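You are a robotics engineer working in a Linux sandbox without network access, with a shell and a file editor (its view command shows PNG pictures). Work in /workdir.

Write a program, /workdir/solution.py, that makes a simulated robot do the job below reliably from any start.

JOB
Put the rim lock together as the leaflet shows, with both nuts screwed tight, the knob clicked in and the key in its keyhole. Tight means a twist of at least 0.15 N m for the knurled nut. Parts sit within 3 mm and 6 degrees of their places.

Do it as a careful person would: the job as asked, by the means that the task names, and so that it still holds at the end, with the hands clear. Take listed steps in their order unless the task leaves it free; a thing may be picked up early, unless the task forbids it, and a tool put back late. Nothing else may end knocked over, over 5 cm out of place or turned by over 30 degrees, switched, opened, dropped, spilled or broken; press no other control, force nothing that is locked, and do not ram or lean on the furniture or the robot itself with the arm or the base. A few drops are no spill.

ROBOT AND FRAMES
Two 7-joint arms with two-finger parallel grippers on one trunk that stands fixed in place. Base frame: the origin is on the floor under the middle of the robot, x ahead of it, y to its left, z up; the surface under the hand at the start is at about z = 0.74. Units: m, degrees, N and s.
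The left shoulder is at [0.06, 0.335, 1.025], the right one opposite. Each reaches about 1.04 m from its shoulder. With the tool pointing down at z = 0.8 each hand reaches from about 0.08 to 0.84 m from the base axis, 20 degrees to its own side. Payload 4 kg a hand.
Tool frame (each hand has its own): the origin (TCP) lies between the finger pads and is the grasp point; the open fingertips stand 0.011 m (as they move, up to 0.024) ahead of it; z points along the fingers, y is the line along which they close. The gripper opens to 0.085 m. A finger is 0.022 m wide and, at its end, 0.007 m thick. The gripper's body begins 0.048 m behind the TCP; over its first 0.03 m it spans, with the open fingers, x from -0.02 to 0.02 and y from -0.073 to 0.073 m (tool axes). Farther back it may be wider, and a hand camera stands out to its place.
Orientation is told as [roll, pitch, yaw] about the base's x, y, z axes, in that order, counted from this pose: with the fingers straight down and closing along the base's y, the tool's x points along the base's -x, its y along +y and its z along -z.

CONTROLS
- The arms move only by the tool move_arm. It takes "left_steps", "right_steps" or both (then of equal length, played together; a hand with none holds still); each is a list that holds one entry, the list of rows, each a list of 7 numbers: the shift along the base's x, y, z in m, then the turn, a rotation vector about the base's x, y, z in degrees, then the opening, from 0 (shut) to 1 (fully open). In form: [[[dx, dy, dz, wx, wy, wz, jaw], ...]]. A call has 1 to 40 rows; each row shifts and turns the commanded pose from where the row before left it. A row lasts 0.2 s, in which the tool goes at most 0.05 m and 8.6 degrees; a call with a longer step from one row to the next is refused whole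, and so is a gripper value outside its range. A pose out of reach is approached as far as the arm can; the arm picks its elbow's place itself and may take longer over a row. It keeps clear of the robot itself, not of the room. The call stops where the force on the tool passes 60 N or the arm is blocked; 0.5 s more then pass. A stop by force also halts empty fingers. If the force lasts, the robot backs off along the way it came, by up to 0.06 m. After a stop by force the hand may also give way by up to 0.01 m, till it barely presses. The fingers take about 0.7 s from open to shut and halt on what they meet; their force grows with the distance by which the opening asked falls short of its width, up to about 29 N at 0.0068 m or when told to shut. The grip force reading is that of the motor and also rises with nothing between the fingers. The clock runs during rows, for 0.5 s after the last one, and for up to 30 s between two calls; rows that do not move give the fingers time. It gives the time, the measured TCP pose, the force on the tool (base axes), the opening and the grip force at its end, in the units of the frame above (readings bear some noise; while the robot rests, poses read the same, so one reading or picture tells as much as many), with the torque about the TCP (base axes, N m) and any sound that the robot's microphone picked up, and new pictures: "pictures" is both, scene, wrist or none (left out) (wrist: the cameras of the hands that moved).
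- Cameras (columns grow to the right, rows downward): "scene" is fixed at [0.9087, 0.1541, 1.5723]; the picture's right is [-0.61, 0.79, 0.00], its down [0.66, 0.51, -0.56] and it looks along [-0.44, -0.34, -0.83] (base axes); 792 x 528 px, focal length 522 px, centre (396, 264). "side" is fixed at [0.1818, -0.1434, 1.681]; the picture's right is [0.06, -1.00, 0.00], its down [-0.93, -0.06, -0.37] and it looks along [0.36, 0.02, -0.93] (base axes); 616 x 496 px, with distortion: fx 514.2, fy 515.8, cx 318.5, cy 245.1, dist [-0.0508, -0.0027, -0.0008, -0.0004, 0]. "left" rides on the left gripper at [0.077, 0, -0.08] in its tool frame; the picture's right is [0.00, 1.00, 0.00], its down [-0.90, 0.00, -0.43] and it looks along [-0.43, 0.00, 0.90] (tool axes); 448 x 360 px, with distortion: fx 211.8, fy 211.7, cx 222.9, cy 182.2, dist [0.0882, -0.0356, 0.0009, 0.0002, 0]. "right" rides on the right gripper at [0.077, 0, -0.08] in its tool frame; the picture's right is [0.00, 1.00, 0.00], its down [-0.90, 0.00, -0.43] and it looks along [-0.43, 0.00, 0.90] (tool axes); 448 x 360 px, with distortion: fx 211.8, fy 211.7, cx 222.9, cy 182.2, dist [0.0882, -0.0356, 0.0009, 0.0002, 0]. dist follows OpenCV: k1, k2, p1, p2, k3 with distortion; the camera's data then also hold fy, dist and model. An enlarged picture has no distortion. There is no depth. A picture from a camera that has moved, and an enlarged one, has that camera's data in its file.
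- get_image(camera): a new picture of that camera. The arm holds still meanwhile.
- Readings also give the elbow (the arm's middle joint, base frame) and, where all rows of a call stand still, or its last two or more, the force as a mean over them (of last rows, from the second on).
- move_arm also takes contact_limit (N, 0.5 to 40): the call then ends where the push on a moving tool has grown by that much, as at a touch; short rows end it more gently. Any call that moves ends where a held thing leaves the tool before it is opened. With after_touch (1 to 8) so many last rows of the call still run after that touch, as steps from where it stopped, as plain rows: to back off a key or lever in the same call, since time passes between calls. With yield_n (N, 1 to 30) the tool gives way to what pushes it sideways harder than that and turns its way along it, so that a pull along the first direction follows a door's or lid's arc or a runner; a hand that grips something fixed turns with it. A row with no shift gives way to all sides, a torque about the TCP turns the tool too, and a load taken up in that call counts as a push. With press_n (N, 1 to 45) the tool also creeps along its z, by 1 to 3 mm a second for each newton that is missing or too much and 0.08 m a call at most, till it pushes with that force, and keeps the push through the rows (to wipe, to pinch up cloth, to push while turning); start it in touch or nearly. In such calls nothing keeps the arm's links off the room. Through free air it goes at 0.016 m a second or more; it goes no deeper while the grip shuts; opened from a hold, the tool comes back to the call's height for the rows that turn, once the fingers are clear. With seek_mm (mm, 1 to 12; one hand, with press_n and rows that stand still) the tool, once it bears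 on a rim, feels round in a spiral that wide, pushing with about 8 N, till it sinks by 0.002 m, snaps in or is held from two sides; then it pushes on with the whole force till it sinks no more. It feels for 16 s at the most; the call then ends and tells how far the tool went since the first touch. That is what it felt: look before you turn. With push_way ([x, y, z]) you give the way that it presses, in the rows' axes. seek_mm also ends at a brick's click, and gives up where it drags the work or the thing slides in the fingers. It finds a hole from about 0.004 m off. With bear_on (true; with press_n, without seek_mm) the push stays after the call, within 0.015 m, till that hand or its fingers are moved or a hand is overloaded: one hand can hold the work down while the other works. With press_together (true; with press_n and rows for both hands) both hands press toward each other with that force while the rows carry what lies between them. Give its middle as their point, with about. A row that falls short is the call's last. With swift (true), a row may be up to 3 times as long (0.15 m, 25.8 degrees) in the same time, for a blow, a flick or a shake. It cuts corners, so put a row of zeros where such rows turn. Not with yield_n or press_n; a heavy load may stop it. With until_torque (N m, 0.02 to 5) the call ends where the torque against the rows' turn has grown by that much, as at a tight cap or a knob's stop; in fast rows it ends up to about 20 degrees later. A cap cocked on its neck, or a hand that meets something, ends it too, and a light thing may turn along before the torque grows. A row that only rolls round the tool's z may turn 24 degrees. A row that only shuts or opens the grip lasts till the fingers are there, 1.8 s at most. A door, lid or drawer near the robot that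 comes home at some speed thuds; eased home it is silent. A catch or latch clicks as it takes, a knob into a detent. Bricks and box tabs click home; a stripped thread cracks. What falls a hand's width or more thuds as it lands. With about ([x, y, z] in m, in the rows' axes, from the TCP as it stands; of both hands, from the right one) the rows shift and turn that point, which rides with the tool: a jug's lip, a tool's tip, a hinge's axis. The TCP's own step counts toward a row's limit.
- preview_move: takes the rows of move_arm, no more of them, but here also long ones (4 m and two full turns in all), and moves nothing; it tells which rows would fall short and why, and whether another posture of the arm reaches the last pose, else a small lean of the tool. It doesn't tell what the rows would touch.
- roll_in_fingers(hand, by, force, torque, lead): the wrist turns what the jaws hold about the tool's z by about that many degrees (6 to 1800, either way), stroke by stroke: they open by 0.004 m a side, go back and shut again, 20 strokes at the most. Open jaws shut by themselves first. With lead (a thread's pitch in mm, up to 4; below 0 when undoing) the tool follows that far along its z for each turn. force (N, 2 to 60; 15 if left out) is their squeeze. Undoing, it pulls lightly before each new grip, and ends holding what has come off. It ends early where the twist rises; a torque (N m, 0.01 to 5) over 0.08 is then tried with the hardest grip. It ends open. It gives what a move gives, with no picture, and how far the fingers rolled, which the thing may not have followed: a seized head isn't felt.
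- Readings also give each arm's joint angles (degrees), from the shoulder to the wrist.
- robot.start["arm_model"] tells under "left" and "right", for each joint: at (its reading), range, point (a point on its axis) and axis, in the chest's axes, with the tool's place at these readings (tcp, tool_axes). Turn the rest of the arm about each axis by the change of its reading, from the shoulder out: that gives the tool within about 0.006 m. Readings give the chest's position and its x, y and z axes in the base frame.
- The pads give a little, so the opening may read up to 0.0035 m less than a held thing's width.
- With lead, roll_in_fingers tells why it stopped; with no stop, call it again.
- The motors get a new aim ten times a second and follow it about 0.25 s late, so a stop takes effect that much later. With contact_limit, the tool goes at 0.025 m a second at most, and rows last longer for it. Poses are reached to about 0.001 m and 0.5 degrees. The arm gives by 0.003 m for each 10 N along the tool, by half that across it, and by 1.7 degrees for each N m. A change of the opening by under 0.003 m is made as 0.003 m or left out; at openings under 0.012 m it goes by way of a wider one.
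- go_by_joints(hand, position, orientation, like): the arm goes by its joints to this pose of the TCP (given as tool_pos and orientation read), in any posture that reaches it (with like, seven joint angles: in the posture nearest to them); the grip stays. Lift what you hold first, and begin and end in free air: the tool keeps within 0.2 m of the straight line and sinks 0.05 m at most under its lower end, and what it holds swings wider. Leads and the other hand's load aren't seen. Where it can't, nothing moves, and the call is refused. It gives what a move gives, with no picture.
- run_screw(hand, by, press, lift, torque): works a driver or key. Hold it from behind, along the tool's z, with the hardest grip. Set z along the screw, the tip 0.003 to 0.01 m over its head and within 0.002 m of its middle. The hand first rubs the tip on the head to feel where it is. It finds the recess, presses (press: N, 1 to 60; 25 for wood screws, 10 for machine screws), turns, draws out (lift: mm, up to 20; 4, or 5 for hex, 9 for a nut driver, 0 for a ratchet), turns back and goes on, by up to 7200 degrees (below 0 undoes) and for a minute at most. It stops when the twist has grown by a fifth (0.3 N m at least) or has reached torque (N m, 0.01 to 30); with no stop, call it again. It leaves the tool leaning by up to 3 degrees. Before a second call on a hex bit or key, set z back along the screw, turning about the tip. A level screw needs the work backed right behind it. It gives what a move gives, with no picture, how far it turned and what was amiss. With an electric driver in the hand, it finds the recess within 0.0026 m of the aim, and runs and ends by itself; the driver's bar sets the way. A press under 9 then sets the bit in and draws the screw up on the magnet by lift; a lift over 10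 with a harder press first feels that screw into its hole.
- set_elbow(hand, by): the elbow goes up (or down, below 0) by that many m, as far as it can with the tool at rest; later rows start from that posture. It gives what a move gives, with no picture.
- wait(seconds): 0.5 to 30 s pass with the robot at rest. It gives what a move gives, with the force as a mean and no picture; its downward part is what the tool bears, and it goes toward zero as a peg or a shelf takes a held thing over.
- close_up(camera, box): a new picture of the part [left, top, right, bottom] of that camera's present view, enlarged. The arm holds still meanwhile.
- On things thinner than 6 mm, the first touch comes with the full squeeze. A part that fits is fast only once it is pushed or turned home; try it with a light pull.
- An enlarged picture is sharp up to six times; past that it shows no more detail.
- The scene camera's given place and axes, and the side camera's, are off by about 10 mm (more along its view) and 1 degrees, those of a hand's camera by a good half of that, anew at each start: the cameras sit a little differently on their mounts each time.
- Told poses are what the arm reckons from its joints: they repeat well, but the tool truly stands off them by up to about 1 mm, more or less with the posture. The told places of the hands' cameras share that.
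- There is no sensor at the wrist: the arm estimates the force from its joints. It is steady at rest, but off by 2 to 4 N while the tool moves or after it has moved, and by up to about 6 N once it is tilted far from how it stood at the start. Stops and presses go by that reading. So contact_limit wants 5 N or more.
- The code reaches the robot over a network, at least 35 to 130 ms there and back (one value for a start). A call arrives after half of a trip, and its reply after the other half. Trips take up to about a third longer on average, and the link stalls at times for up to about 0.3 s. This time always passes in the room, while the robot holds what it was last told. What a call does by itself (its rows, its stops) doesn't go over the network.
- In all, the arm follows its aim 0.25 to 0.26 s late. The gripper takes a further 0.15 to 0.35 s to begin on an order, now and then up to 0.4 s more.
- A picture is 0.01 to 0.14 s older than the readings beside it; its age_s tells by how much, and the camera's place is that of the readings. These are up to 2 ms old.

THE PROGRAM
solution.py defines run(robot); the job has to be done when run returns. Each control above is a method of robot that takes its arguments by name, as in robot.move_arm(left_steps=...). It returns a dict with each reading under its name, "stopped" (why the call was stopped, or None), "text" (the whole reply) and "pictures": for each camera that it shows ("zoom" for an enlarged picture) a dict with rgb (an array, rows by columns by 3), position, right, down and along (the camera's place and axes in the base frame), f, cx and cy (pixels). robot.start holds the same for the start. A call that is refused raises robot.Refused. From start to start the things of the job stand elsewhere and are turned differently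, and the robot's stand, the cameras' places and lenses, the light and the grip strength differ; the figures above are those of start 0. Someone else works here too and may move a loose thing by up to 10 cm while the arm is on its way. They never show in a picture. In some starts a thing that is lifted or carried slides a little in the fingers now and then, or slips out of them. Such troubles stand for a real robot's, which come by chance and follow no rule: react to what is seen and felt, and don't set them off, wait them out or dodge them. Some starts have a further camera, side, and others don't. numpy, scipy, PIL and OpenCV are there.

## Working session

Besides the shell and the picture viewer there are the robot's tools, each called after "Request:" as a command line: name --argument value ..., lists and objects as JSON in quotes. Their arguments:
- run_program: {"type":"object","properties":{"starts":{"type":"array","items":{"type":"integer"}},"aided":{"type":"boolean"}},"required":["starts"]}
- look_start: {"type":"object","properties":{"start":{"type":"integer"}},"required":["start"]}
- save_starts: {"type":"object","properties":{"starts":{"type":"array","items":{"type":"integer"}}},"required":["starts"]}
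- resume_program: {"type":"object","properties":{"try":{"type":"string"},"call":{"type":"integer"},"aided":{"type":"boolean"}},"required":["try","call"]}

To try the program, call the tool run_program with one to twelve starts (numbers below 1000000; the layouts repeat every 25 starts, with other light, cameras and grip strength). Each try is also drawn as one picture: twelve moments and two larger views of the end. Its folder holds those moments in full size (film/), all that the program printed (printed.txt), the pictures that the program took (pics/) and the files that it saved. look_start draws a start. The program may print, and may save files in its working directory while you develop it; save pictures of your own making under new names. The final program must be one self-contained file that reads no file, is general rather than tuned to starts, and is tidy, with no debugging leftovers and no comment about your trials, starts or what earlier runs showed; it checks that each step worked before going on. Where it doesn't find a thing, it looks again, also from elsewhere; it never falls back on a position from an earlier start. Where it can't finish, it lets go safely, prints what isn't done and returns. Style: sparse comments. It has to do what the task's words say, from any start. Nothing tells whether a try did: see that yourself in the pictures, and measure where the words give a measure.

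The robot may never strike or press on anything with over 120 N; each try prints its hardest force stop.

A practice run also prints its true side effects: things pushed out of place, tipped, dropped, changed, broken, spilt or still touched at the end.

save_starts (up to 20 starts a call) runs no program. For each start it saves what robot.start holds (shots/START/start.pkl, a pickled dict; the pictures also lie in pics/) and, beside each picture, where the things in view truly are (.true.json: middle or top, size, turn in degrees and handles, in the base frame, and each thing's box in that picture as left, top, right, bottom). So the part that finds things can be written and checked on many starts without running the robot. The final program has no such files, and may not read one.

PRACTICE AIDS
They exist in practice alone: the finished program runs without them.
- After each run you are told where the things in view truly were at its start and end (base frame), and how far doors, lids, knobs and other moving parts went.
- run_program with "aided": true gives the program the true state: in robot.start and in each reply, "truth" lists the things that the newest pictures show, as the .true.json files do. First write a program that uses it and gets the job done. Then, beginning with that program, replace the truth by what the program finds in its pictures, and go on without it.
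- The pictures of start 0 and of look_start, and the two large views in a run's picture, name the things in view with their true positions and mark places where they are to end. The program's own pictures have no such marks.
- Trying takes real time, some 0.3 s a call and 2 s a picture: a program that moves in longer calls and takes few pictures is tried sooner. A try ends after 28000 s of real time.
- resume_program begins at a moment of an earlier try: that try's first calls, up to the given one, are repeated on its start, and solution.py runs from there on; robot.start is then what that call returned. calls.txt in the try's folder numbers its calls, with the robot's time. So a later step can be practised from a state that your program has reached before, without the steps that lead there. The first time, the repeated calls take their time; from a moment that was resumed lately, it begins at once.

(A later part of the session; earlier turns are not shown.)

```bash
cd /workdir && cat src/a_geom.py src/b_mesh.py src/c_shapes.py
```

```text
"""Assembles the rim lock: finds each part by fitting its edges to hand-camera pictures, then places it."""
import functools
import itertools

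import cv2
import numpy as np
from scipy import ndimage
from scipy.optimize import least_squares
from scipy.spatial.transform import Rotation

MM, BENCH = 1e-3, 0.74
X, Y, UP = np.eye(3)


# Rigid motions, as 4 x 4 matrices.

def pose(p=(0, 0, 0), R=np.eye(3)):
    T = np.eye(4)
    T[:3, :3], T[:3, 3] = R, p
    return T


def turn(axis, degrees):
    return Rotation.from_rotvec(unit(np.array(axis, float)) * degrees, degrees=True).as_matrix()


def at(x=0, y=0, z=0, yaw=0):
    return pose(np.array([x, y, z]) * MM, turn(UP, yaw))


def inv(T):
    return pose(-T[:3, :3].T @ T[:3, 3], T[:3, :3].T)


def apply(T, pts):
    return np.asarray(pts) @ T[:3, :3].T + T[:3, 3]


def unit(v):
    return v / (np.linalg.norm(v, axis=-1, keepdims=True) + 1e-12)


def twist(x):
    return pose(x[:3], Rotation.from_rotvec(x[3:]).as_matrix())


def untwist(T):
    return np.r_[T[:3, 3], Rotation.from_matrix(T[:3, :3]).as_rotvec()]


def angle(R):
    return np.degrees(Rotation.from_matrix(R[:3, :3]).magnitude())


def heading(T):
    return np.degrees(np.arctan2(T[1, 0], T[0, 0]))


def lean(T):
    return np.degrees(np.arccos(np.clip(T[2, 2], -1, 1)))


def wrap(a, period=360):
    return (a + period / 2) % period - period / 2


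def swing(a, b):
    """The smallest rotation that takes direction a to direction b."""
    axis = np.cross(a, b)
    return turn(axis + 1e-9 * Y, np.degrees(np.arctan2(np.linalg.norm(axis), np.dot(a, b))))


def around(points, margin):
    """The corners of the upright box that holds these points with a margin at the sides."""
    points = np.atleast_2d(points)
    grow = np.array([margin, margin, 0])
    return np.array(list(itertools.product(*zip(points.min(0) - grow, points.max(0) + grow))))


# Shapes, in mm. A solid is a stack of rings; a model is a list of solids.

DARK, STEEL, BRASS, BLUE, WOOD = range(5)


def circle(x, y, r, n=24):
    a = np.arange(n) * 2 * np.pi / n
    return np.c_[x + r * np.cos(a), y + r * np.sin(a)]


def rect(x0, x1, y0, y1):
    return np.array([[x0, y0], [x1, y0], [x1, y1], [x0, y1]], float)


def ring(outline, z):
    return np.c_[outline, np.full(len(outline), z)]


def prism(colour, outline, z0, z1, *holes):
    loops = [np.array(outline, float)] + [np.array(h, float)[::-1] for h in holes]
    return colour, [np.array([ring(o, z0), ring(o, z1)]) for o in loops]


def box(colour, x0, x1, y0, y1, z0, z1, *holes):
    return prism(colour, rect(x0, x1, y0, y1), z0, z1, *holes)


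def lathe(colour, x, y, profile, *holes, n=24):
    bores = prism(colour, [], profile[0][1], profile[-1][1], *holes)[1][1:] if holes else []
    return colour, [np.array([ring(circle(x, y, r, n), z) for r, z in profile])] + bores


def wire(colour, path, r, across):
    t = unit(np.gradient(path, axis=0))
    a = unit(np.cross(t, across))
    c = circle(0, 0, r, 12)
    return colour, [path[:, None] + c[:, :1] * a[:, None] + c[:, 1:] * np.cross(t, a)[:, None]]


def moved(solid, T):
    return solid[0], [apply(T, r * MM) / MM for r in solid[1]]


class Model:
    """Faces for ray casting, and points along every edge that can show in a picture."""

    def __init__(self, solids, spacing=0.8):
        self.solids, self.faces = [], []
        edges = []
        for colour, stacks in solids:
            stacks = [s * MM for s in stacks]
            caps = [unit(np.cross(r, np.roll(r, -1, 0)).sum(0)) for r in (stacks[0][0], stacks[0][-1])]
            caps[0] = -caps[0]
            tris, normals, signs, starts = [], [], [], []
            for s in stacks:
                nxt = np.roll(s, -1, 1)
                n = unit(np.cross(nxt[1:] - s[:-1], s[1:] - nxt[:-1]))
                around = np.concatenate([np.broadcast_to(caps[0], n[:1].shape), n,
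                                         np.broadcast_to(caps[1], n[:1].shape)])
                for e in ((s, nxt, around[:-1], around[1:]), (s[:-1], s[1:], np.roll(n, 1, 1), n)):
                    edges.append(np.stack(e, 2).reshape(-1, 4, 3))
                quads = np.stack([s[:-1], nxt[:-1], nxt[1:], s[:-1], nxt[1:], s[1:]], 2).reshape(-1, 3, 3)
                starts += range(len(signs), len(signs) + len(quads), 2)
                tris.append(quads)
                normals += list(n.reshape(-1, 3))
                signs += [1] * len(quads)
            self.faces += [stacks[0][[0, -1]], tris[0]]
            for end, n in zip((0, -1), caps):
                rim = np.concatenate([np.stack([s[end], np.roll(s[end], -1, 0)], 1) for s in stacks])
                hub = np.broadcast_to(stacks[0][end].mean(0), (len(rim), 1, 3))
                area = np.cross(rim[:, 0] - hub[:, 0], rim[:, 1] - hub[:, 0]) @ n
                starts.append(len(signs))
                tris.append(np.concatenate([hub, rim], 1))
                normals.append(n)
                signs += list(np.sign(area) * (1 if end else -1))
            tris = np.concatenate(tris)
            lo, hi = tris.min((0, 1)), tris.max((0, 1))
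            self.solids.append((colour, tris, np.array(signs, np.int8), np.array(starts), np.array(normals), lo, hi))
        self.edges = np.concatenate(edges)
        a, b, n1, n2 = self.edges.transpose(1, 0, 2)
        bend = (n1 * n2).sum(1)
        length = np.linalg.norm(b - a, axis=1)
        count = np.where((bend < 0.9999) & (length > 0.2 * MM), np.ceil(length / (spacing * MM)), 0).astype(int)
        k = np.repeat(np.arange(len(a)), count)
        order = np.random.default_rng(0).permutation(len(k))
        t = ((np.arange(len(k)) - (np.cumsum(count) - count)[k] + 0.5) / count[k])[order]
        k = k[order]
        self.edge, self.frac = k, t
        self.points = a[k] + t[:, None] * (b - a)[k]
        self.tangent, self.n1, self.n2 = unit(b - a)[k], n1[k], n2[k]
        self.sharp = bend[k] < np.cos(np.radians(38))
        self.lo = np.min([s[5] for s in self.solids], 0)
        self.hi = np.max([s[6] for s in self.solids], 0)
        self.centre = (self.lo + self.hi) / 2
        self.corners = np.array(list(itertools.product(*zip(self.lo, self.hi))))
        self.radius = np.linalg.norm(self.points - self.centre, axis=1).max()

    def cast(self, eye, rays):
        """Per ray: the first hit, in lengths of that ray, and the colour there."""
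        depth, colours = np.full(len(rays), np.inf), np.full(len(rays), -1)
        step = 1 / np.where(np.abs(rays) < 1e-12, 1e-12, rays)
        for colour, tris, signs, starts, normals, lo, hi in self.solids:
            t0, t1 = (lo - eye) * step, (hi - eye) * step
            k = np.flatnonzero(np.minimum(t0, t1).max(1) <= np.maximum(t0, t1).min(1))
            if not len(k):
                continue
            v = tris - eye
            d = rays[k].astype(np.float32)
            sides = [d @ np.cross(v[:, i - 1], v[:, i]).T.astype(np.float32) > 0 for i in range(3)]
            inside = (sides[0] == sides[1]) & (sides[1] == sides[2])
            hit = np.add.reduceat(inside * signs, starts, axis=1) > 0
            offset = (v[starts, 0] * normals).sum(1)
            i, j = np.nonzero(hit & (offset < 0))
            t = offset[j] / np.minimum((rays[k[i]] * normals[j]).sum(1), -1e-12)
            first = np.full(len(rays), np.inf)
            np.minimum.at(first, k[i], t)
            colours[first < depth] = colour
            depth = np.minimum(depth, first)
        return depth, colours

    def outline(self, eye):
        """The edge points that are creases or silhouettes as seen from eye."""
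        to_eye = eye - self.points
        f1, f2 = (to_eye * self.n1).sum(1) > 0, (to_eye * self.n2).sum(1) > 0
        return np.flatnonzero((f1 != f2) | (self.sharp & f1))


def cast(bodies, eye, rays):
    depth, colours = np.full(len(rays), np.inf), np.full(len(rays), -1)
    for model, T in bodies:
        d, c = model.cast(apply(inv(T), eye), rays @ T[:3, :3])
        colours = np.where(d < depth, c, colours)
        depth = np.minimum(depth, d)
    return depth, colours


def in_sight(bodies, eye, points, slack=0.6 * MM):
    rays = points - eye
    return cast(bodies, eye, rays)[0] > 1 - slack / np.linalg.norm(rays, axis=1)


# The kit. In the case's frame x points to the bolts' openings, y to the latch's side, and z = 0 on the bench.

FLOOR, RIM = 14.3, 36
POSTS, PINS, HUB, KEYHOLE = [(-58, -34), (58, 2)], [(0, -24), (26, -24)], (-24, 2), (16, -1)
PITCH = 3.51


def case_shape():
    inner = [(-72.1, -49.1), (72.1, -49.1), (72.1, -35.8), (75, -35.8), (75, -12.2), (72.1, -12.2), (72.1, 17.4),
             (75, 17.4), (75, 36.8), (72.1, 36.8), (72.1, 49.1), (-72.1, 49.1)]
    wall = [(75, 36.8), (75, 52), (-75, 52), (-75, -52), (75, -52), (75, -35.8), (72.1, -35.8), (72.1, -49.1),
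            (-72.1, -49.1), (-72.1, 49.1), (72.1, 49.1), (72.1, 36.8)]
    lugs = [(x, y, 20.4) for x in (-66, -46) for y in (20.1, 34.2)] + [(2.2, y, 21.5) for y in (21.1, 33.3)]
    return Model([
        box(WOOD, -81.8, 64.9, -65.6, 65.6, 0, 11.5),
        prism(DARK, inner, 11.5, FLOOR, circle(*HUB, 6.8), circle(*KEYHOLE, 3.8)),
        prism(DARK, wall, 11.5, RIM), box(DARK, 72.1, 75, -12.2, 17.4, 11.5, RIM),
        *[lathe(DARK, *p, [(4.5, FLOOR), (4.5, 35.8)]) for p in POSTS],
        *[lathe(STEEL, *p, [(3, 35.8), (3, 45.2), (2, 46.3)], n=16) for p in POSTS],
        *[lathe(DARK, *p, [(3, FLOOR), (3, 28.6), (1.4, 30.7)], n=16) for p in PINS],
        lathe(DARK, -17.8, 15.6, [(2, FLOOR), (2, 21.2), (0.5, 23.2)], n=12),
        *[box(DARK, x - 2.7, x + 2.7, y - 1.4, y + 1.4, FLOOR, top) for x, y, top in lugs]])


def lever_board_shape():
    return Model([
        box(WOOD, -49.5, 49.5, -62, 62, 0, 7.6), box(WOOD, 19, 43, 4, 39.5, 7.6, 11.4, circle(31, 16, 6.7)),
        *[box(WOOD, -37, 7.4, y - 5.8, y + 5.8, 7.6, 17) for y in (0, -38)],
        *[box(WOOD, x - 2.7, x + 2.7, y - 1.4, y + 1.4, 7.6, 14) for x in (-27.2, -7.3) for y in (32.9, 46.8)]])


def key_board_shape():
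    return Model([
        box(WOOD, -49.5, 46, -61.6, 61.6, 0, 7.6),
        box(WOOD, -34, -6.2, 12.2, 39.9, 7.6, 38.7, rect(-24.9, -15.7, 21.5, 30.7)),
        box(WOOD, 13.8, 45.5, 14.2, 37.9, 7.6, 31.7, rect(22, 37.6, 22.4, 30.1)),
        *[lathe(WOOD, x, -31.8, [(2.5, 7.6), (2.5, 15), (1, 17)], n=12) for x in (-24.4, 22.5)]])


def leaflet_shape():
    """Its foot, and the lowest row of its panels."""
    lines = [(-210, 210, 0, 94), (-201, 201, 7.5, 7.6), (85, 163, 14, 76)]
    lines += [(x, x + 0.1, 7.5, 93) for x in (-201, -99, 53, 201)]
    return Model([moved(box(WOOD, *b, -0.2, 0), pose(R=turn([1, 0, 0], 62))) for b in lines], 3)


def leaflet_room():
    """Steps that hold the whole leaflet."""
    return Model([box(WOOD, -215, 215, z * 0.53 - 5, 200, 0, z + 12) for z in range(0, 270, 12)], 50)


def surroundings():
    """Room for what stands on either side of the work place, and the bench's edges."""
    return Model([box(WOOD, -700, -286, -82, 82, 0, 78), box(WOOD, -700, -294, -162, -100, 0, 48),
                  box(WOOD, -700, -430, -260, 200, 0, 60), box(WOOD, 320, 700, 200, 500, 0, 280),
                  box(WOOD, 320, 700, -420, -275, 0, 150), box(WOOD, 258, 273, -260, 400, -1, 0),
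                  box(WOOD, -700, 320, -420, -257, -1, 0)], 50)


def spring_shape():
    turns = np.linspace(-4.9, 4.9, 148)
    z = np.interp(turns, [-4.9, -4.2, 4.2, 4.9], [-15.6, -4.2 * PITCH, 4.2 * PITCH, 15.6])
    path = np.c_[4.4 * np.cos(2 * np.pi * turns), 4.4 * np.sin(2 * np.pi * turns), z]
    return Model([wire(STEEL, path, 0.55, UP)])


def latch_shape():
    bar = [(-63.8, -12.9), (-55.1, -12.9), (-55.1, -3.8), (32, -3.8), (32, 3.8), (-63.8, 3.8)]
    head = [(32, -8.7), (50.9, -8.7), (61.9, 6.6), (61.9, 8.8), (32, 8.8)]
    return Model([prism(STEEL, bar, 0, 10.4), prism(BRASS, head, 0, 14)])


def follower_shape():
    square = rect(-4.3, 4.3, -4.3, 4.3)
    return Model([lathe(BRASS, 0, 0, [(6, 0), (6, 2.7)], square),
                  lathe(BRASS, 0, 0, [(8.9, 2.7), (8.9, 19.6), (8.4, 20.3)], square),
                  box(BRASS, -3.3, 3.3, 8.2, 18.2, 2.7, 10.6)])


def dead_bolt_shape():
    return Model([box(STEEL, -9.7, 52.4, -9.8, 9.8, 0, 5.7, circle(0, 0, 3.6), circle(26, 0, 3.6)),
                  box(STEEL, 52.4, 75.8, -10.8, 10.8, 0, 14)])


def lever_shape(colour, side):
    outline = [(-8.9, -4.8), (-8, -6.9), (-5.8, -8.2), (5.9, -9.9), (34, -9.9), (35.4, -9.4), (35.9, -7.9), (35.9, 8),
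               (35.5, 9.4), (34, 9.9), (18.2, 9.9), (5.8, 7.8), (-5.4, 7.8), (-7.6, 7.1), (-8.9, 4.7)]
    gate = np.array([(12, 1.4), (22.5, 1.4), (22.5, -3.6), (29.6, -3.6), (29.6, 3.6), (23.1, 3.6), (23.1, 4.6),
                     (12, 4.6)])
    return Model([prism(colour, outline, 0, 4, circle(0, 0, 3.5), (gate * [1, side])[::side])])


def cover_shape():
    keyhole = np.r_[circle(*KEYHOLE, 3.5)[3:-2], [(18.9, -3), (28.3, -3), (28.3, 1), (18.9, 1)]]
    return Model([box(DARK, -75, 75, -52, 52, 0, 2, keyhole, circle(*HUB, 6.2), *[circle(*p, 3.5) for p in POSTS]),
                  lathe(DARK, *HUB, [(13, 2), (13, 14)], circle(*HUB, 6.2), n=32)])


def nut_shape():
    bore = circle(0, 0, 3.1)
    return Model([lathe(BRASS, 0, 0, [(7, 0), (7, 5)], bore),
                  lathe(BRASS, 0, 0, [(12.6, 5), (12.6, 10.5), (11.6, 12.9)], bore, n=32)])


def knob_shape():
    profile = [(11, 30), (11, 34), (7.5, 37), (7.5, 44), (16, 47.3), (22, 55), (22, 61.5), (17.3, 68.5), (8, 71.4),
               (1, 72)]
    return Model([box(STEEL, -3.8, 3.8, -3.8, 3.8, 0, 30), lathe(BRASS, 0, 0, profile, n=32)])


def key_shape():
    a = np.linspace(-np.pi / 2, 1.5 * np.pi, 25)
    return Model([lathe(STEEL, 0, 0, [(3, 0), (3, 44.1), (4, 44.8), (4, 46.7), (2.8, 50.8)], n=16),
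                  box(STEEL, 2.6, 11.2, -1.5, 1.5, 4.1, 14.5),
                  wire(STEEL, np.c_[10.5 * np.cos(a), 0 * a, 59.9 + 9.3 * np.sin(a)], 2.15, [0, 1, 0])])


def tip(width):
    """How far the fingertips stand ahead of the TCP at this opening, in mm."""
    return np.sqrt(57 ** 2 - (width / 2 - 5.5) ** 2) - 32.7


def hand_blocks(width):
    w, t = width / 2, tip(width)
    right = [(-11, 11, w, w + 7, t - 38, t), (-7.5, 7.5, w + 7, w + 13.5, t - 38, t - 6.5)]
    fingers = right + [(x0, x1, -y1, -y0, z0, z1) for x0, x1, y0, y1, z0, z1 in right]
    links = [(-15, 15, -w - 33, w + 33, t - 65, t - 38), (-20, 20, -73, 73, -100, t - 65)]
    rest = [(-58, 42, -42, 42, -170, -78), (57, 97, -20, 20, -100, -60), (40, 90, -38, 38, -175, -100),
            (-50, 50, -50, 50, -370, -170)]
    return fingers, links, rest


def skin(blocks, spacing):
    points = []
    for b in blocks:
        ends = np.reshape(b, (3, 2))
        grid = np.stack(np.meshgrid(*[np.linspace(lo, hi, int((hi - lo) / spacing) + 2) for lo, hi in ends]), -1)
        points.append(grid[((grid == ends[:, 0]) | (grid == ends[:, 1])).any(-1)])
    return np.concatenate(points) * MM


@functools.cache
def hand_points(width):
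    fingers, links, rest = hand_blocks(width)
    return skin(fingers, 3.5), np.r_[skin(links, 9), skin(rest, 16)]


@functools.cache
def hand_shape(width):
    fingers, links, _ = hand_blocks(width)
    return Model([box(DARK, *(np.array(b) + [-1, 1, -.3, .3, 0, 1])) for b in fingers + links], spacing=50)
```

```bash
cd /workdir && cat src/d_fit.py src/e_find.py src/f_arm.py
```

```text
# Pictures, and fitting models to the edges in them.

def sample(image, u, v):
    return cv2.remap(image, u.astype(np.float32), v.astype(np.float32), cv2.INTER_LINEAR)


def tensor(image):
    gx, gy = (cv2.Scharr(image, cv2.CV_32F, *d, scale=1 / 32) for d in ((1, 0), (0, 1)))
    return np.dstack([(gx * gx).sum(2), (gx * gy).sum(2), (gy * gy).sum(2)])


def across(J, nx, ny):
    """Strength of the edge with this normal, less that of a crossing one."""
    normal = J[..., 0] * nx * nx + 2 * J[..., 1] * nx * ny + J[..., 2] * ny * ny
    other = J[..., 0] + J[..., 2] - normal
    return np.maximum(np.sqrt(np.maximum(normal, 0)) - np.sqrt(np.maximum(other, 0)), 0)


def join(tiles):
    """One picture from overlapping ones that were taken from the same place."""
    if len(tiles) == 1:
        return tiles[0]
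    f = np.mean([t['f'] for t in tiles])
    size = np.array(tiles[0]['rgb'].shape[1::-1])
    corners = np.array([(np.array([[0, 0], size - 1]) - [t['cx'], t['cy']]) * f / t['f'] for t in tiles])
    lo, hi = corners[:, 0].min(0), corners[:, 1].max(0)
    u, v = np.meshgrid(*[np.minimum(np.arange(n), np.arange(n)[::-1]) + 0.1 for n in size])
    feather = (np.minimum(u, 20) * np.minimum(v, 20))[..., None]
    total = 0
    for t in tiles:
        k = f / t['f']
        warp = np.array([[k, 0, -k * t['cx'] - lo[0]], [0, k, -k * t['cy'] - lo[1]]])
        total += cv2.warpAffine(np.dstack([t['rgb'] * feather, feather]).astype(np.float32), warp,
                                tuple((hi - lo).astype(int)))
    covered = total[..., 3] > 0.005
    nearest = ndimage.distance_transform_edt(~covered, return_distances=False, return_indices=True)
    total = total[tuple(nearest)]
    return dict(rgb=np.rint(total[..., :3] / total[..., 3:]).astype(np.uint8), f=f, cx=-lo[0], cy=-lo[1])


class View:
    """An undistorted picture from a hand's camera; the fingers hide part of it."""

    def __init__(self, picture, tool, camera, width):
        self.T, self.tool, self.hiding = tool @ camera, tool, [(hand_shape(round(width)), tool)]
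        self.f, self.c = picture['f'], np.array([picture['cx'], picture['cy']])
        self.width = width  # dev
        self.rgb = np.asarray(picture['rgb'])
        self.size = np.array(self.rgb.shape[1::-1])
        self.smooth = cv2.GaussianBlur(np.sqrt(self.rgb.astype(np.float32) + 10), (0, 0), 0.8)
        self.J = tensor(self.smooth)
        self.grain = max(0.03, np.percentile(np.sqrt(self.J[..., 0] + self.J[..., 2]), 35))

    @property
    def eye(self):
        return self.T[:3, 3]

    def project(self, points):
        c = apply(inv(self.T), points)
        return self.f * c[..., :2] / np.maximum(c[..., 2:], 1e-3) + self.c, c[..., 2]

    def rays(self, uv):
        return np.c_[(uv - self.c) / self.f, np.ones(len(uv))] @ self.T[:3, :3].T

    def inside(self, uv, margin=2):
        return ((uv > margin) & (uv < self.size - 1 - margin)).all(-1)

    def trace(self, model, T, others, reach, most):
        """Edge strength along the normals of the model's visible edge points."""
        k = model.outline(apply(inv(T), self.eye))
        k = k[self.inside(self.project(apply(T, model.points[k]))[0])][:2 * most]
        points = apply(T, model.points[k])
        seen = in_sight([(model, T), *others, *self.hiding], self.eye, points)
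        k, points = k[seen][:most], points[seen][:most]
        if len(k) < 8:
            return None
        uv, depth = self.project(points)
        n = unit(self.project(points + 1e-4 * model.tangent[k] @ T[:3, :3].T)[0] - uv)[:, ::-1] * [1, -1]
        scale = self.f / np.median(depth)
        half = int(np.clip(reach * scale, 4, 70))
        s = np.arange(-half, half + 1)
        J = sample(self.J, uv[:, :1] + s * n[:, :1], uv[:, 1:] + s * n[:, 1:])
        strength = across(J, n[:, :1], n[:, 1:])
        # How far a point's picture moves along its normal when the point moves.
        push = np.c_[n * self.f, -(n * (uv - self.c)).sum(1)] / depth[:, None] @ self.T[:3, :3].T
        return Trace(k, points, push, strength, half, scale, self.grain, n)


class Trace:
    def __init__(self, index, points, push, strength, half, scale, grain, normals):
        self.index = index  # dev
        self.points, self.push, self.half, self.normals = points, push, half, normals
        a, b, c = strength[:, :-2], strength[:, 1:-1], strength[:, 2:]
        peak = (b >= a) & (b > c)
        self.offset = np.arange(1 - half, half) + np.where(peak, (a - c) / np.minimum(2 * (a - 2 * b + c), -1e-9), 0)
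        self.weight = peak * b ** 2 / (b ** 2 + (2 * grain) ** 2) * (0.75 + 0.25 * np.minimum(b / (12 * grain), 1))
        self.tolerance = max(0.8, 0.2 * MM * scale)

    def match(self, shift, width):
        w = self.weight * np.exp(-0.5 * ((self.offset - shift[:, None]) / width) ** 2)
        best = np.arange(len(w)), w.argmax(1)
        return self.offset[best], w[best]

    def support(self, shifts, width):
        """Mean edge evidence for many candidate shifts of the points."""
        r = int(2 * width + 1)
        bell = np.exp(-0.5 * (np.arange(-r, r + 1) / width) ** 2)
        padded = np.pad(self.weight, ((0, 0), (2 * r, 2 * r)))
        n = self.weight.shape[1] + 2 * r
        field = np.max([padded[:, i:i + n] * g for i, g in enumerate(bell)], 0)
        column = np.clip(np.rint(shifts + self.half - 1 + r), 0, n - 1).astype(int)
        return field[np.arange(len(field)), column].mean(1)

    def score(self, shift):
        """The share of points on edges, in the direction where that is least."""
        w = self.match(shift, 1.3 * self.tolerance)[1]
        facing = (self.normals @ circle(0, 0, 1, 16)[:8].T) ** 4
        return (w @ facing / (facing.sum(0) + 2)).min() / 2 + w.mean() / 2

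    def jacobian(self, frame, centre):
        return np.c_[self.push @ frame, np.cross(self.points - centre, self.push) @ frame]


def search(traces, jacobians, spread, rng):
    """Random search for the small motion that puts most edge points on edges."""
    best, cov = np.zeros(len(spread)), np.diag(spread ** 2)
    for _ in range(4):
        x = best + rng.standard_normal((500, len(spread))) @ np.linalg.cholesky(cov).T
        x[0] = best
        score = -0.004 * ((x / spread) ** 2).sum(1)
        for t, J in zip(traces, jacobians):
            width = max(t.tolerance, 0.3 * np.sqrt(((J @ cov) * J).sum(1).mean()))
            score += t.support(x @ J.T, width) / len(traces)
        top = x[np.argsort(-score)[:20]]
        best, cov = top[0], 0.7 * np.cov(top.T) + 0.06 * cov
    return best


def solve(traces, jacobians, x, prior, bias, widths):
    for width in widths:
        H, g = np.diag(1 / prior ** 2), -bias / prior ** 2
        for t, J in zip(traces, jacobians):
            offset, w = t.match(J @ x, width * t.tolerance)
            w = w * min(1, 60 / len(w)) / t.tolerance ** 2
            H, g = H + J.T @ (J * w[:, None]), g + J.T @ (w * offset)
        x = np.linalg.solve(H, g)
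    return x, H


def fit(model, T, views, spread, others=(), held=False, rounds=3, most=260):
    """Refines a pose; spread is how far off it may be (mm and degrees). A held pose is in tool axes.

    Returns the pose and the share of its edge points that lie on edges.
    """
    spread = np.array(spread, float) * np.repeat([MM, np.pi / 180], 3)
    total, score, rng = np.zeros(6), 0, np.random.default_rng(0)
    for i in range(rounds):
        reach = 2.5 * (spread[:3].max() + model.radius * spread[3:].max() / 2) / (1 + 2 * i)
        traces, jacobians = [], []
        for view in views:
            frame = view.tool if held else np.eye(4)
            t = view.trace(model, frame @ T, others, reach, most)
            if t:
                traces.append(t)
                jacobians.append(t.jacobian(frame[:3, :3], apply(frame @ T, model.centre)))
        if not traces:
            return T, 0
        x = search(traces, jacobians, spread / (1 + 3 * i), rng) if i < rounds - 1 else np.zeros(6)
        x, _ = solve(traces, jacobians, x, spread, total, (2.5, 1.8, 1.3, 1.3))
        total += x
        centre = pose(apply(T, model.centre))
        T = centre @ twist(x) @ inv(centre) @ T
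        score = np.average([t.score(J @ x) for t, J in zip(traces, jacobians)], weights=[len(J) for J in jacobians])
    return T, score


def hue(model, T, views):
    """Near one if the model's brass and blued faces have their colours in the pictures, less if not."""
    right = []
    for view in views:
        uv = view.project(apply(T, 0.9 * model.points[:150] + 0.1 * model.centre))[0]
        uv = uv[view.inside(uv)]
        if len(uv):
            colours = cast([(model, T)], view.eye, view.rays(uv))[1]
            r, _, b = sample(view.rgb, uv[:, :1], uv[:, 1:])[:, 0].T.astype(float)
            right += [*((r > 1.7 * b) | (r > 190))[colours == BRASS], *(b > 1.1 * r)[colours == BLUE]]
    return min(1, 0.4 + 1.5 * np.mean(right)) if right else 1


# Finding things: outlines as seen from above are slid over the edges of several views.

BINS, LEVEL = 8, 4 * MM


def bin_of(direction):
    return np.arctan2(direction[:, 1], direction[:, 0]) / np.pi * BINS % BINS


@functools.lru_cache(12)
def edges_of(view):
    """Rays through the edge pixels, the bench-plane direction of each edge, and its weight."""
    xx, xy, yy = view.J.transpose(2, 0, 1)
    normal = 0.5 * np.arctan2(2 * xy, xx - yy)
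    nx, ny = np.cos(normal), np.sin(normal)
    strength = across(view.J, nx, ny)
    u, v = np.meshgrid(*map(np.arange, view.size))
    ridge = (strength >= sample(strength, u + nx, v + ny)) & (strength > sample(strength, u - nx, v - ny))
    ridge &= (strength > 2 * view.grain) & view.inside(np.dstack([u, v]), 3)
    uv = np.c_[u[ridge], v[ridge]]
    rays, beside = (r / -r[:, 2:] for r in (view.rays(uv), view.rays(uv + np.c_[-ny[ridge], nx[ridge]])))
    return uv, rays, beside - rays, 1 / (1 + (4 * view.grain / strength[ridge]) ** 2)


def fresh_edges(view, known, blinds):
    """The edges that the known things do not account for, and that the blinds do not cover."""
    edges = edges_of(view)
    mask = np.zeros(view.size[::-1], np.uint8)
    for model, T in known:
        points = apply(T, model.points[model.outline(apply(inv(T), view.eye))])
        points = points[view.inside(view.project(points)[0])]
        u, v = np.rint(view.project(points[in_sight(known, view.eye, points)])[0]).astype(int).T
        mask[v, u] = 1
    reach = int(1.1 * MM * view.f / (view.eye[2] - BENCH) + 0.5)
    mask = cv2.dilate(mask, cv2.getStructuringElement(cv2.MORPH_ELLIPSE, (2 * reach + 1,) * 2))
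    keep = (mask[edges[0][:, 1], edges[0][:, 0]] == 0) & np.isinf(cast(blinds, view.eye, edges[1])[0])
    return [e[keep] for e in edges[1:]]


@functools.cache
def template(model, rest, count):
    R = np.reshape(rest, (3, 3))
    eye = model.centre + 2 * R[2]
    k = model.outline(eye)
    k = k[np.abs(model.tangent[k] @ R[2]) < 0.9][:3 * count]
    k = k[in_sight([(model, np.eye(4))], eye, model.points[k])][:count]
    return (model.points[k] - model.centre) @ R.T, model.tangent[k] @ R.T


class Chart:
    def __init__(self, views, corners, cell, known=(), blinds=()):
        self.views, self.lo, self.cell = views, corners.min(0)[:2], cell
        self.edges = [fresh_edges(view, known, blinds) for view in views]
        self.shape = tuple(np.ceil((corners.max(0)[:2] - self.lo) / cell).astype(int))
        self.pad = int(0.11 / cell) + 40
        self.levels = {}
        self.grid = self.lo + np.moveaxis(np.indices(self.shape), 0, -1) * cell
        self.ground = Terrain(known, BENCH).height(self.grid) if known else np.full(self.shape, np.inf)

    def level(self, n):
        """Per edge direction, how much more evidence each cell holds than its surroundings."""
        if n not in self.levels:
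            total, cover = np.zeros((BINS, *self.shape), np.float32), np.zeros(self.shape, np.float32)
            grid = np.dstack([self.grid, np.full(self.shape, n * LEVEL)])
            for view, (rays, direction, weight) in zip(self.views, self.edges):
                cells = np.rint((view.eye[:2] + rays[:, :2] * (view.eye[2] - n * LEVEL) - self.lo) / self.cell)
                ok = ((cells >= 0) & (cells < self.shape)).all(1)
                (i, j), b, weight = cells[ok].astype(int).T, bin_of(direction[ok]), weight[ok]
                field = np.zeros_like(total)
                for near in (np.floor(b), np.floor(b) + 1):
                    np.maximum.at(field, (near.astype(int) % BINS, i, j), weight * np.minimum(2 - 2 * abs(b - near), 1))
                field = np.array([np.maximum(f, 0.6 * cv2.dilate(f, np.ones((3, 3)))) for f in field])
                total += field - cv2.blur(field.mean(0), (11, 11))
                cover += view.inside(view.project(grid)[0])
            field = (100 * total / np.maximum(cover, 1)).astype(np.int16)
            self.levels[n] = np.pad(field, ((0, 0), (self.pad,) * 2, (self.pad,) * 2))
        return self.levels[n]

    def matches(self, model, R, floors, most, yaws=None, count=110):
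        """The best places for a model that rests turned by R on a floor at one of these heights."""
        points, tangents = template(model, tuple(R.ravel()), count)
        if yaws is None:
            yaws = np.linspace(0, 360, int(np.clip(3 * model.radius / self.cell, 24, 120)), endpoint=False)
        depth = -((model.points - model.centre) @ R[2]).min()
        best, which = np.full(self.shape, -30000, np.int16), np.zeros(self.shape, int)
        options = list(itertools.product(floors, yaws))
        starts = {floor: np.where(self.ground < floor - 4 * MM, -10000, 0).astype(np.int16) for floor in floors}
        for index, (floor, yaw) in enumerate(options):
            spun = turn(UP, yaw)
            cells = np.rint((points @ spun.T)[:, :2] / self.cell).astype(int) + self.pad
            bins = np.rint(bin_of(tangents @ spun.T)).astype(int) % BINS
            score = starts[floor].copy()
            for (i, j), b, n in zip(cells, bins, np.rint((floor + depth + points[:, 2]) / LEVEL)):
                score += self.level(n)[b, i:i + self.shape[0], j:j + self.shape[1]]
            which[score > best] = index
            best = np.maximum(best, score)
        peaks = np.argwhere(best == ndimage.maximum_filter(best, max(3, int(0.012 / self.cell))))
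        found = []
        for cell in peaks[np.argsort(-best[tuple(peaks.T)])[:most]]:
            floor, yaw = options[which[tuple(cell)]]
            T = pose([*self.lo + cell * self.cell, floor + depth], turn(UP, yaw) @ R) @ pose(-model.centre)
            found.append((best[tuple(cell)] / 100 / len(points), T))
        return found


# The arms.

DOWNWARD = np.diag([-1., 1., -1.])
STROKE, REACH, TOUCH = 85.3, 0.726, 6


class Arm:
    def __init__(self, robot, side):
        self.robot, self.side, self.sign = robot, side, 1 if side == 'right' else -1
        start = robot.start
        model = start['arm_model'][side]
        chest = pose(start['chest position'], np.array(start['chest axes']).T)
        joints = apply(chest, [*model['point'], model['tcp']])
        self.shoulder = np.r_[joints[0, :2], joints[1, 2]]
        self.upper, self.fore, self.hand = np.linalg.norm(np.diff(joints[1::2], axis=0), axis=1)
        self.read(start)
        self.aim, self.jaw = self.T, 1
        self.home = pose([0.33, -0.55 * self.sign, 1.08], turn(UP, 90 * self.sign) @ DOWNWARD)
        self.lens = start['pictures'][side]
        axes = Rotation.from_matrix(np.array([self.lens[k] for k in ('right', 'down', 'along')]).T)
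        self.camera = inv(self.T) @ pose(self.lens['position'], axes.as_matrix())

    def read(self, reply):
        turned = Rotation.from_euler('xyz', reply[self.side + '_orientation'], degrees=True)
        self.T = pose(reply[self.side + '_tool_pos'], turned.as_matrix() @ DOWNWARD)
        self.width = reply[self.side + '_grip_width'] / MM
        self.force = np.array(reply[self.side + '_ft_force'])
        self.reply = reply
        return reply.get('stopped')

    @property
    def parked(self):
        return np.linalg.norm(self.T[:3, 3] - self.home[:3, 3]) < 0.02

    def wrist(self, T):
        return T[..., :3, 3] - self.hand * T[..., :3, 2] - self.shoulder

    def joints(self, T):
        """The elbow-up joint angles for one or many tool poses."""
        w = self.wrist(T)
        r, d = np.hypot(w[..., 0], w[..., 1]), np.linalg.norm(w, axis=-1)
        bend = np.arccos(np.clip((d ** 2 - self.upper ** 2 - self.fore ** 2) / (2 * self.upper * self.fore), -1, 1))
        lift = np.arctan2(r, w[..., 2]) - np.arctan2(self.fore * np.sin(bend), self.upper + self.fore * np.cos(bend))
        azimuth = np.arctan2(w[..., 1], w[..., 0])
        M = Rotation.from_euler('ZY', np.stack([azimuth, lift + bend], -1)).inv().as_matrix() @ T[..., :3, :3]
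        return np.degrees(np.stack([
            self.sign * azimuth, lift, 0 * lift, bend, -self.sign * np.arctan2(M[..., 1, 2], M[..., 0, 2]),
            np.arccos(np.clip(M[..., 2, 2], -1, 1)), -self.sign * np.arctan2(-M[..., 2, 1], M[..., 2, 0])], -1))

    def tool(self, q):
        def rotation(axes, *angles):
            return Rotation.from_euler(axes, np.stack(angles, -1), degrees=True).as_matrix()
        upper = rotation('ZY', self.sign * q[0], q[1])
        fore = rotation('ZY', self.sign * q[0], q[1] + q[3])
        R = fore @ rotation('ZYZ', -self.sign * q[4], q[5], 180 - self.sign * q[6])
        return pose(self.shoulder + self.upper * upper[:, 2] + self.fore * fore[:, 2] + self.hand * R[:, 2], R)

    def strain(self, T):
        """Zero for an easy posture, infinite for one out of reach."""
        q, d = np.abs(self.joints(T)), np.linalg.norm(self.wrist(T), axis=-1)
        able = ((d < REACH) & (q[..., 0] < 110) & (q[..., 3] < 138) & (q[..., 4] < 120) & (q[..., 5] > 12)
                & (q[..., 5] < 112) & (q[..., 6] < 163))
        cost = (np.maximum(d - 0.67, 0) / 0.05) ** 2 + np.maximum(q[..., 6] - 135, 0) / 40 + (q[..., 4] / 90) ** 2
        return np.where(able, cost + np.maximum(28 - q[..., 5], 0) / 16, np.inf)

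    def raised(self, T, by):
        """The pose lifted, and drawn in if the arm would fall short."""
        T = pose(UP * by) @ T
        w = self.wrist(T)
        spare = np.sqrt(max(REACH ** 2 - w[2] ** 2, 0)) - np.hypot(*w[:2]) - 1e-4
        return pose(min(spare, 0) * unit(w * [1, 1, 0])) @ T

    def rows(self, rows, **options):
        steps = {self.side + '_steps': [[[*map(float, row), float(self.jaw)] for row in rows]]}
        return self.read(self.robot.move_arm(**steps, pictures='none', **options))

    def move(self, T, step=20, **options):
        """Goes in a straight line, step mm a row; returns why it stopped early, if it did."""
        shift = T[:3, 3] - self.aim[:3, 3]
        spin = Rotation.from_matrix(T[:3, :3] @ self.aim[:3, :3].T).as_rotvec(degrees=True)
        n = int(np.ceil(max(np.linalg.norm(shift) / (step * MM), np.linalg.norm(spin) / 6, 1)))
        for first in range(0, n, 40):
            stopped = self.rows([np.r_[shift, spin] / n] * min(40, n - first), **options)
            if stopped:
                LOG('   stopped:',stopped[:100],'F',self.force)  # dev
                along = unit(shift) * (unit(shift) @ (self.T - T)[:3, 3])
                self.aim = pose(along) @ T if "row's line" in stopped and np.linalg.norm(spin) < 0.1 else self.T
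                return stopped
        self.aim = T
        return None

    def shift(self, by, step=20, **options):
        return self.move(pose(by) @ self.aim, step, **options)

    def feel(self, by, step=3):
        """Shifts until something is touched."""
        return self.shift(by, step, contact_limit=TOUCH)

    def trim(self, T, point):
        """The tool moves in steps of a millimetre; a slight lean takes up what that leaves at this point of it."""
        lever = self.T[:3, :3] @ point
        miss = (apply(T, point) - apply(self.T, point)) * [1, 1, 0]
        LOG('   trim',miss*1e3)  # dev
        if np.linalg.norm(miss) > 0.25 * MM:
            spin = np.cross(UP, miss) / min(lever[2], -0.02)
            spin *= min(1, np.radians(1.1) / np.linalg.norm(spin))
            self.move(pose(self.aim[:3, 3], Rotation.from_rotvec(spin).as_matrix() @ self.T[:3, :3]))

    def press(self, force, rows=10, **options):
        """Bears down with this force."""
        stopped = self.rows([np.zeros(6)] * rows, press_n=force, push_way=[0, 0, -1], **options)
        LOG('   press',stopped,self.force,(self.T-self.aim)[:3,3]*1e3,[l for l in self.reply['text'].split('\n') if not l.startswith(('left','right','chest'))],list(self.reply))  # dev
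        self.aim = self.T
        return stopped

    def swing_to(self, T):
        orientation = Rotation.from_matrix(T[:3, :3] @ DOWNWARD).as_euler('xyz', degrees=True)
        try:
            stopped = self.read(self.robot.go_by_joints(hand=self.side, position=T[:3, 3].tolist(),
                                                        orientation=orientation.tolist(), like=self.joints(T).tolist()))
        except self.robot.Refused as why:
            LOG('   REFUSED',why)  # dev
            path = np.linspace(self.joints(self.aim), self.joints(T), 7)[1:-1]
            return next(filter(None, map(self.move, [*map(self.tool, path), T])), None)
        if stopped:LOG('   swing stopped:',stopped)  # dev
        self.aim = self.T if stopped else T
        return stopped

    def open(self, width):
        self.jaw = np.clip(width / STROKE, 0, 1)
        self.rows([np.zeros(6)])

    def vantages(self, target, distance, tilts, aside=0):
        """Reachable poses from which the camera sees target clear of the fingers, with their costs and sight lines."""
        grid = np.array(list(itertools.product(tilts, range(0, 360, 30), range(0, 360, 20), (5, 15), [aside])))
        grid = grid[(grid[:, 0] > 0) | (grid[:, 1] == 0)]
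        sight = Rotation.from_euler('ZYZ', grid[:, [1, 0, 2]], degrees=True).as_matrix() @ DOWNWARD
        T = np.tile(np.eye(4), (len(sight), 1, 1))
        T[:, :3, :3] = sight @ Rotation.from_euler('yx', grid[:, 3:], degrees=True).as_matrix()
        T[:, :3, 3] = target - distance * sight[:, :, 2] - T[:, :3, :3] @ self.camera[:3, 3]
        cost = self.strain(T) + np.abs(self.joints(T) - self.joints(self.T)).max(1) / 150
        ok = np.isfinite(cost)
        return T[ok], cost[ok], sight[ok, :, 2]

    def photo(self, points, zoom):
        """A view of these points, enlarged at least so much and joined from as many pictures as it takes."""
        lens = self.lens
        size = np.array(lens['rgb'].shape[1::-1])
        K = np.array([[lens['f'], 0, lens['cx']], [0, lens.get('fy', lens['f']), lens['cy']], [0, 0, 1]])
        seen = apply(inv(self.T @ self.camera), points)
        seen = np.clip(seen / np.maximum(seen[:, 2:], 0.01), -1.1, 1.1)
        uv = cv2.projectPoints(seen, np.zeros(3), np.zeros(3), K, np.array(lens.get('dist', np.zeros(5))))[0][:, 0]
        uv = np.clip(uv, 0, size)
        half = size / max(zoom, min(5, *0.99 * size / (np.ptp(uv, axis=0) + 1))) / 2
        spans = []
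        for lo, hi, h, full in zip(uv.min(0), uv.max(0), half, size):
            n = max(1, int(np.ceil((hi - lo - 0.2 * h) / (1.8 * h))))
            spans.append(np.clip(np.linspace(lo + h, hi - h, n) if n > 1 else [(lo + hi) / 2], h, full - h))
        self.read(self.robot.wait(seconds=0.5))
        tiles = [self.robot.close_up(camera=self.side, box=np.r_[c - half, c + half].tolist())['pictures']['zoom']
                 for c in itertools.product(*spans)]
        return View(join(tiles), self.T, self.camera, self.width)
```

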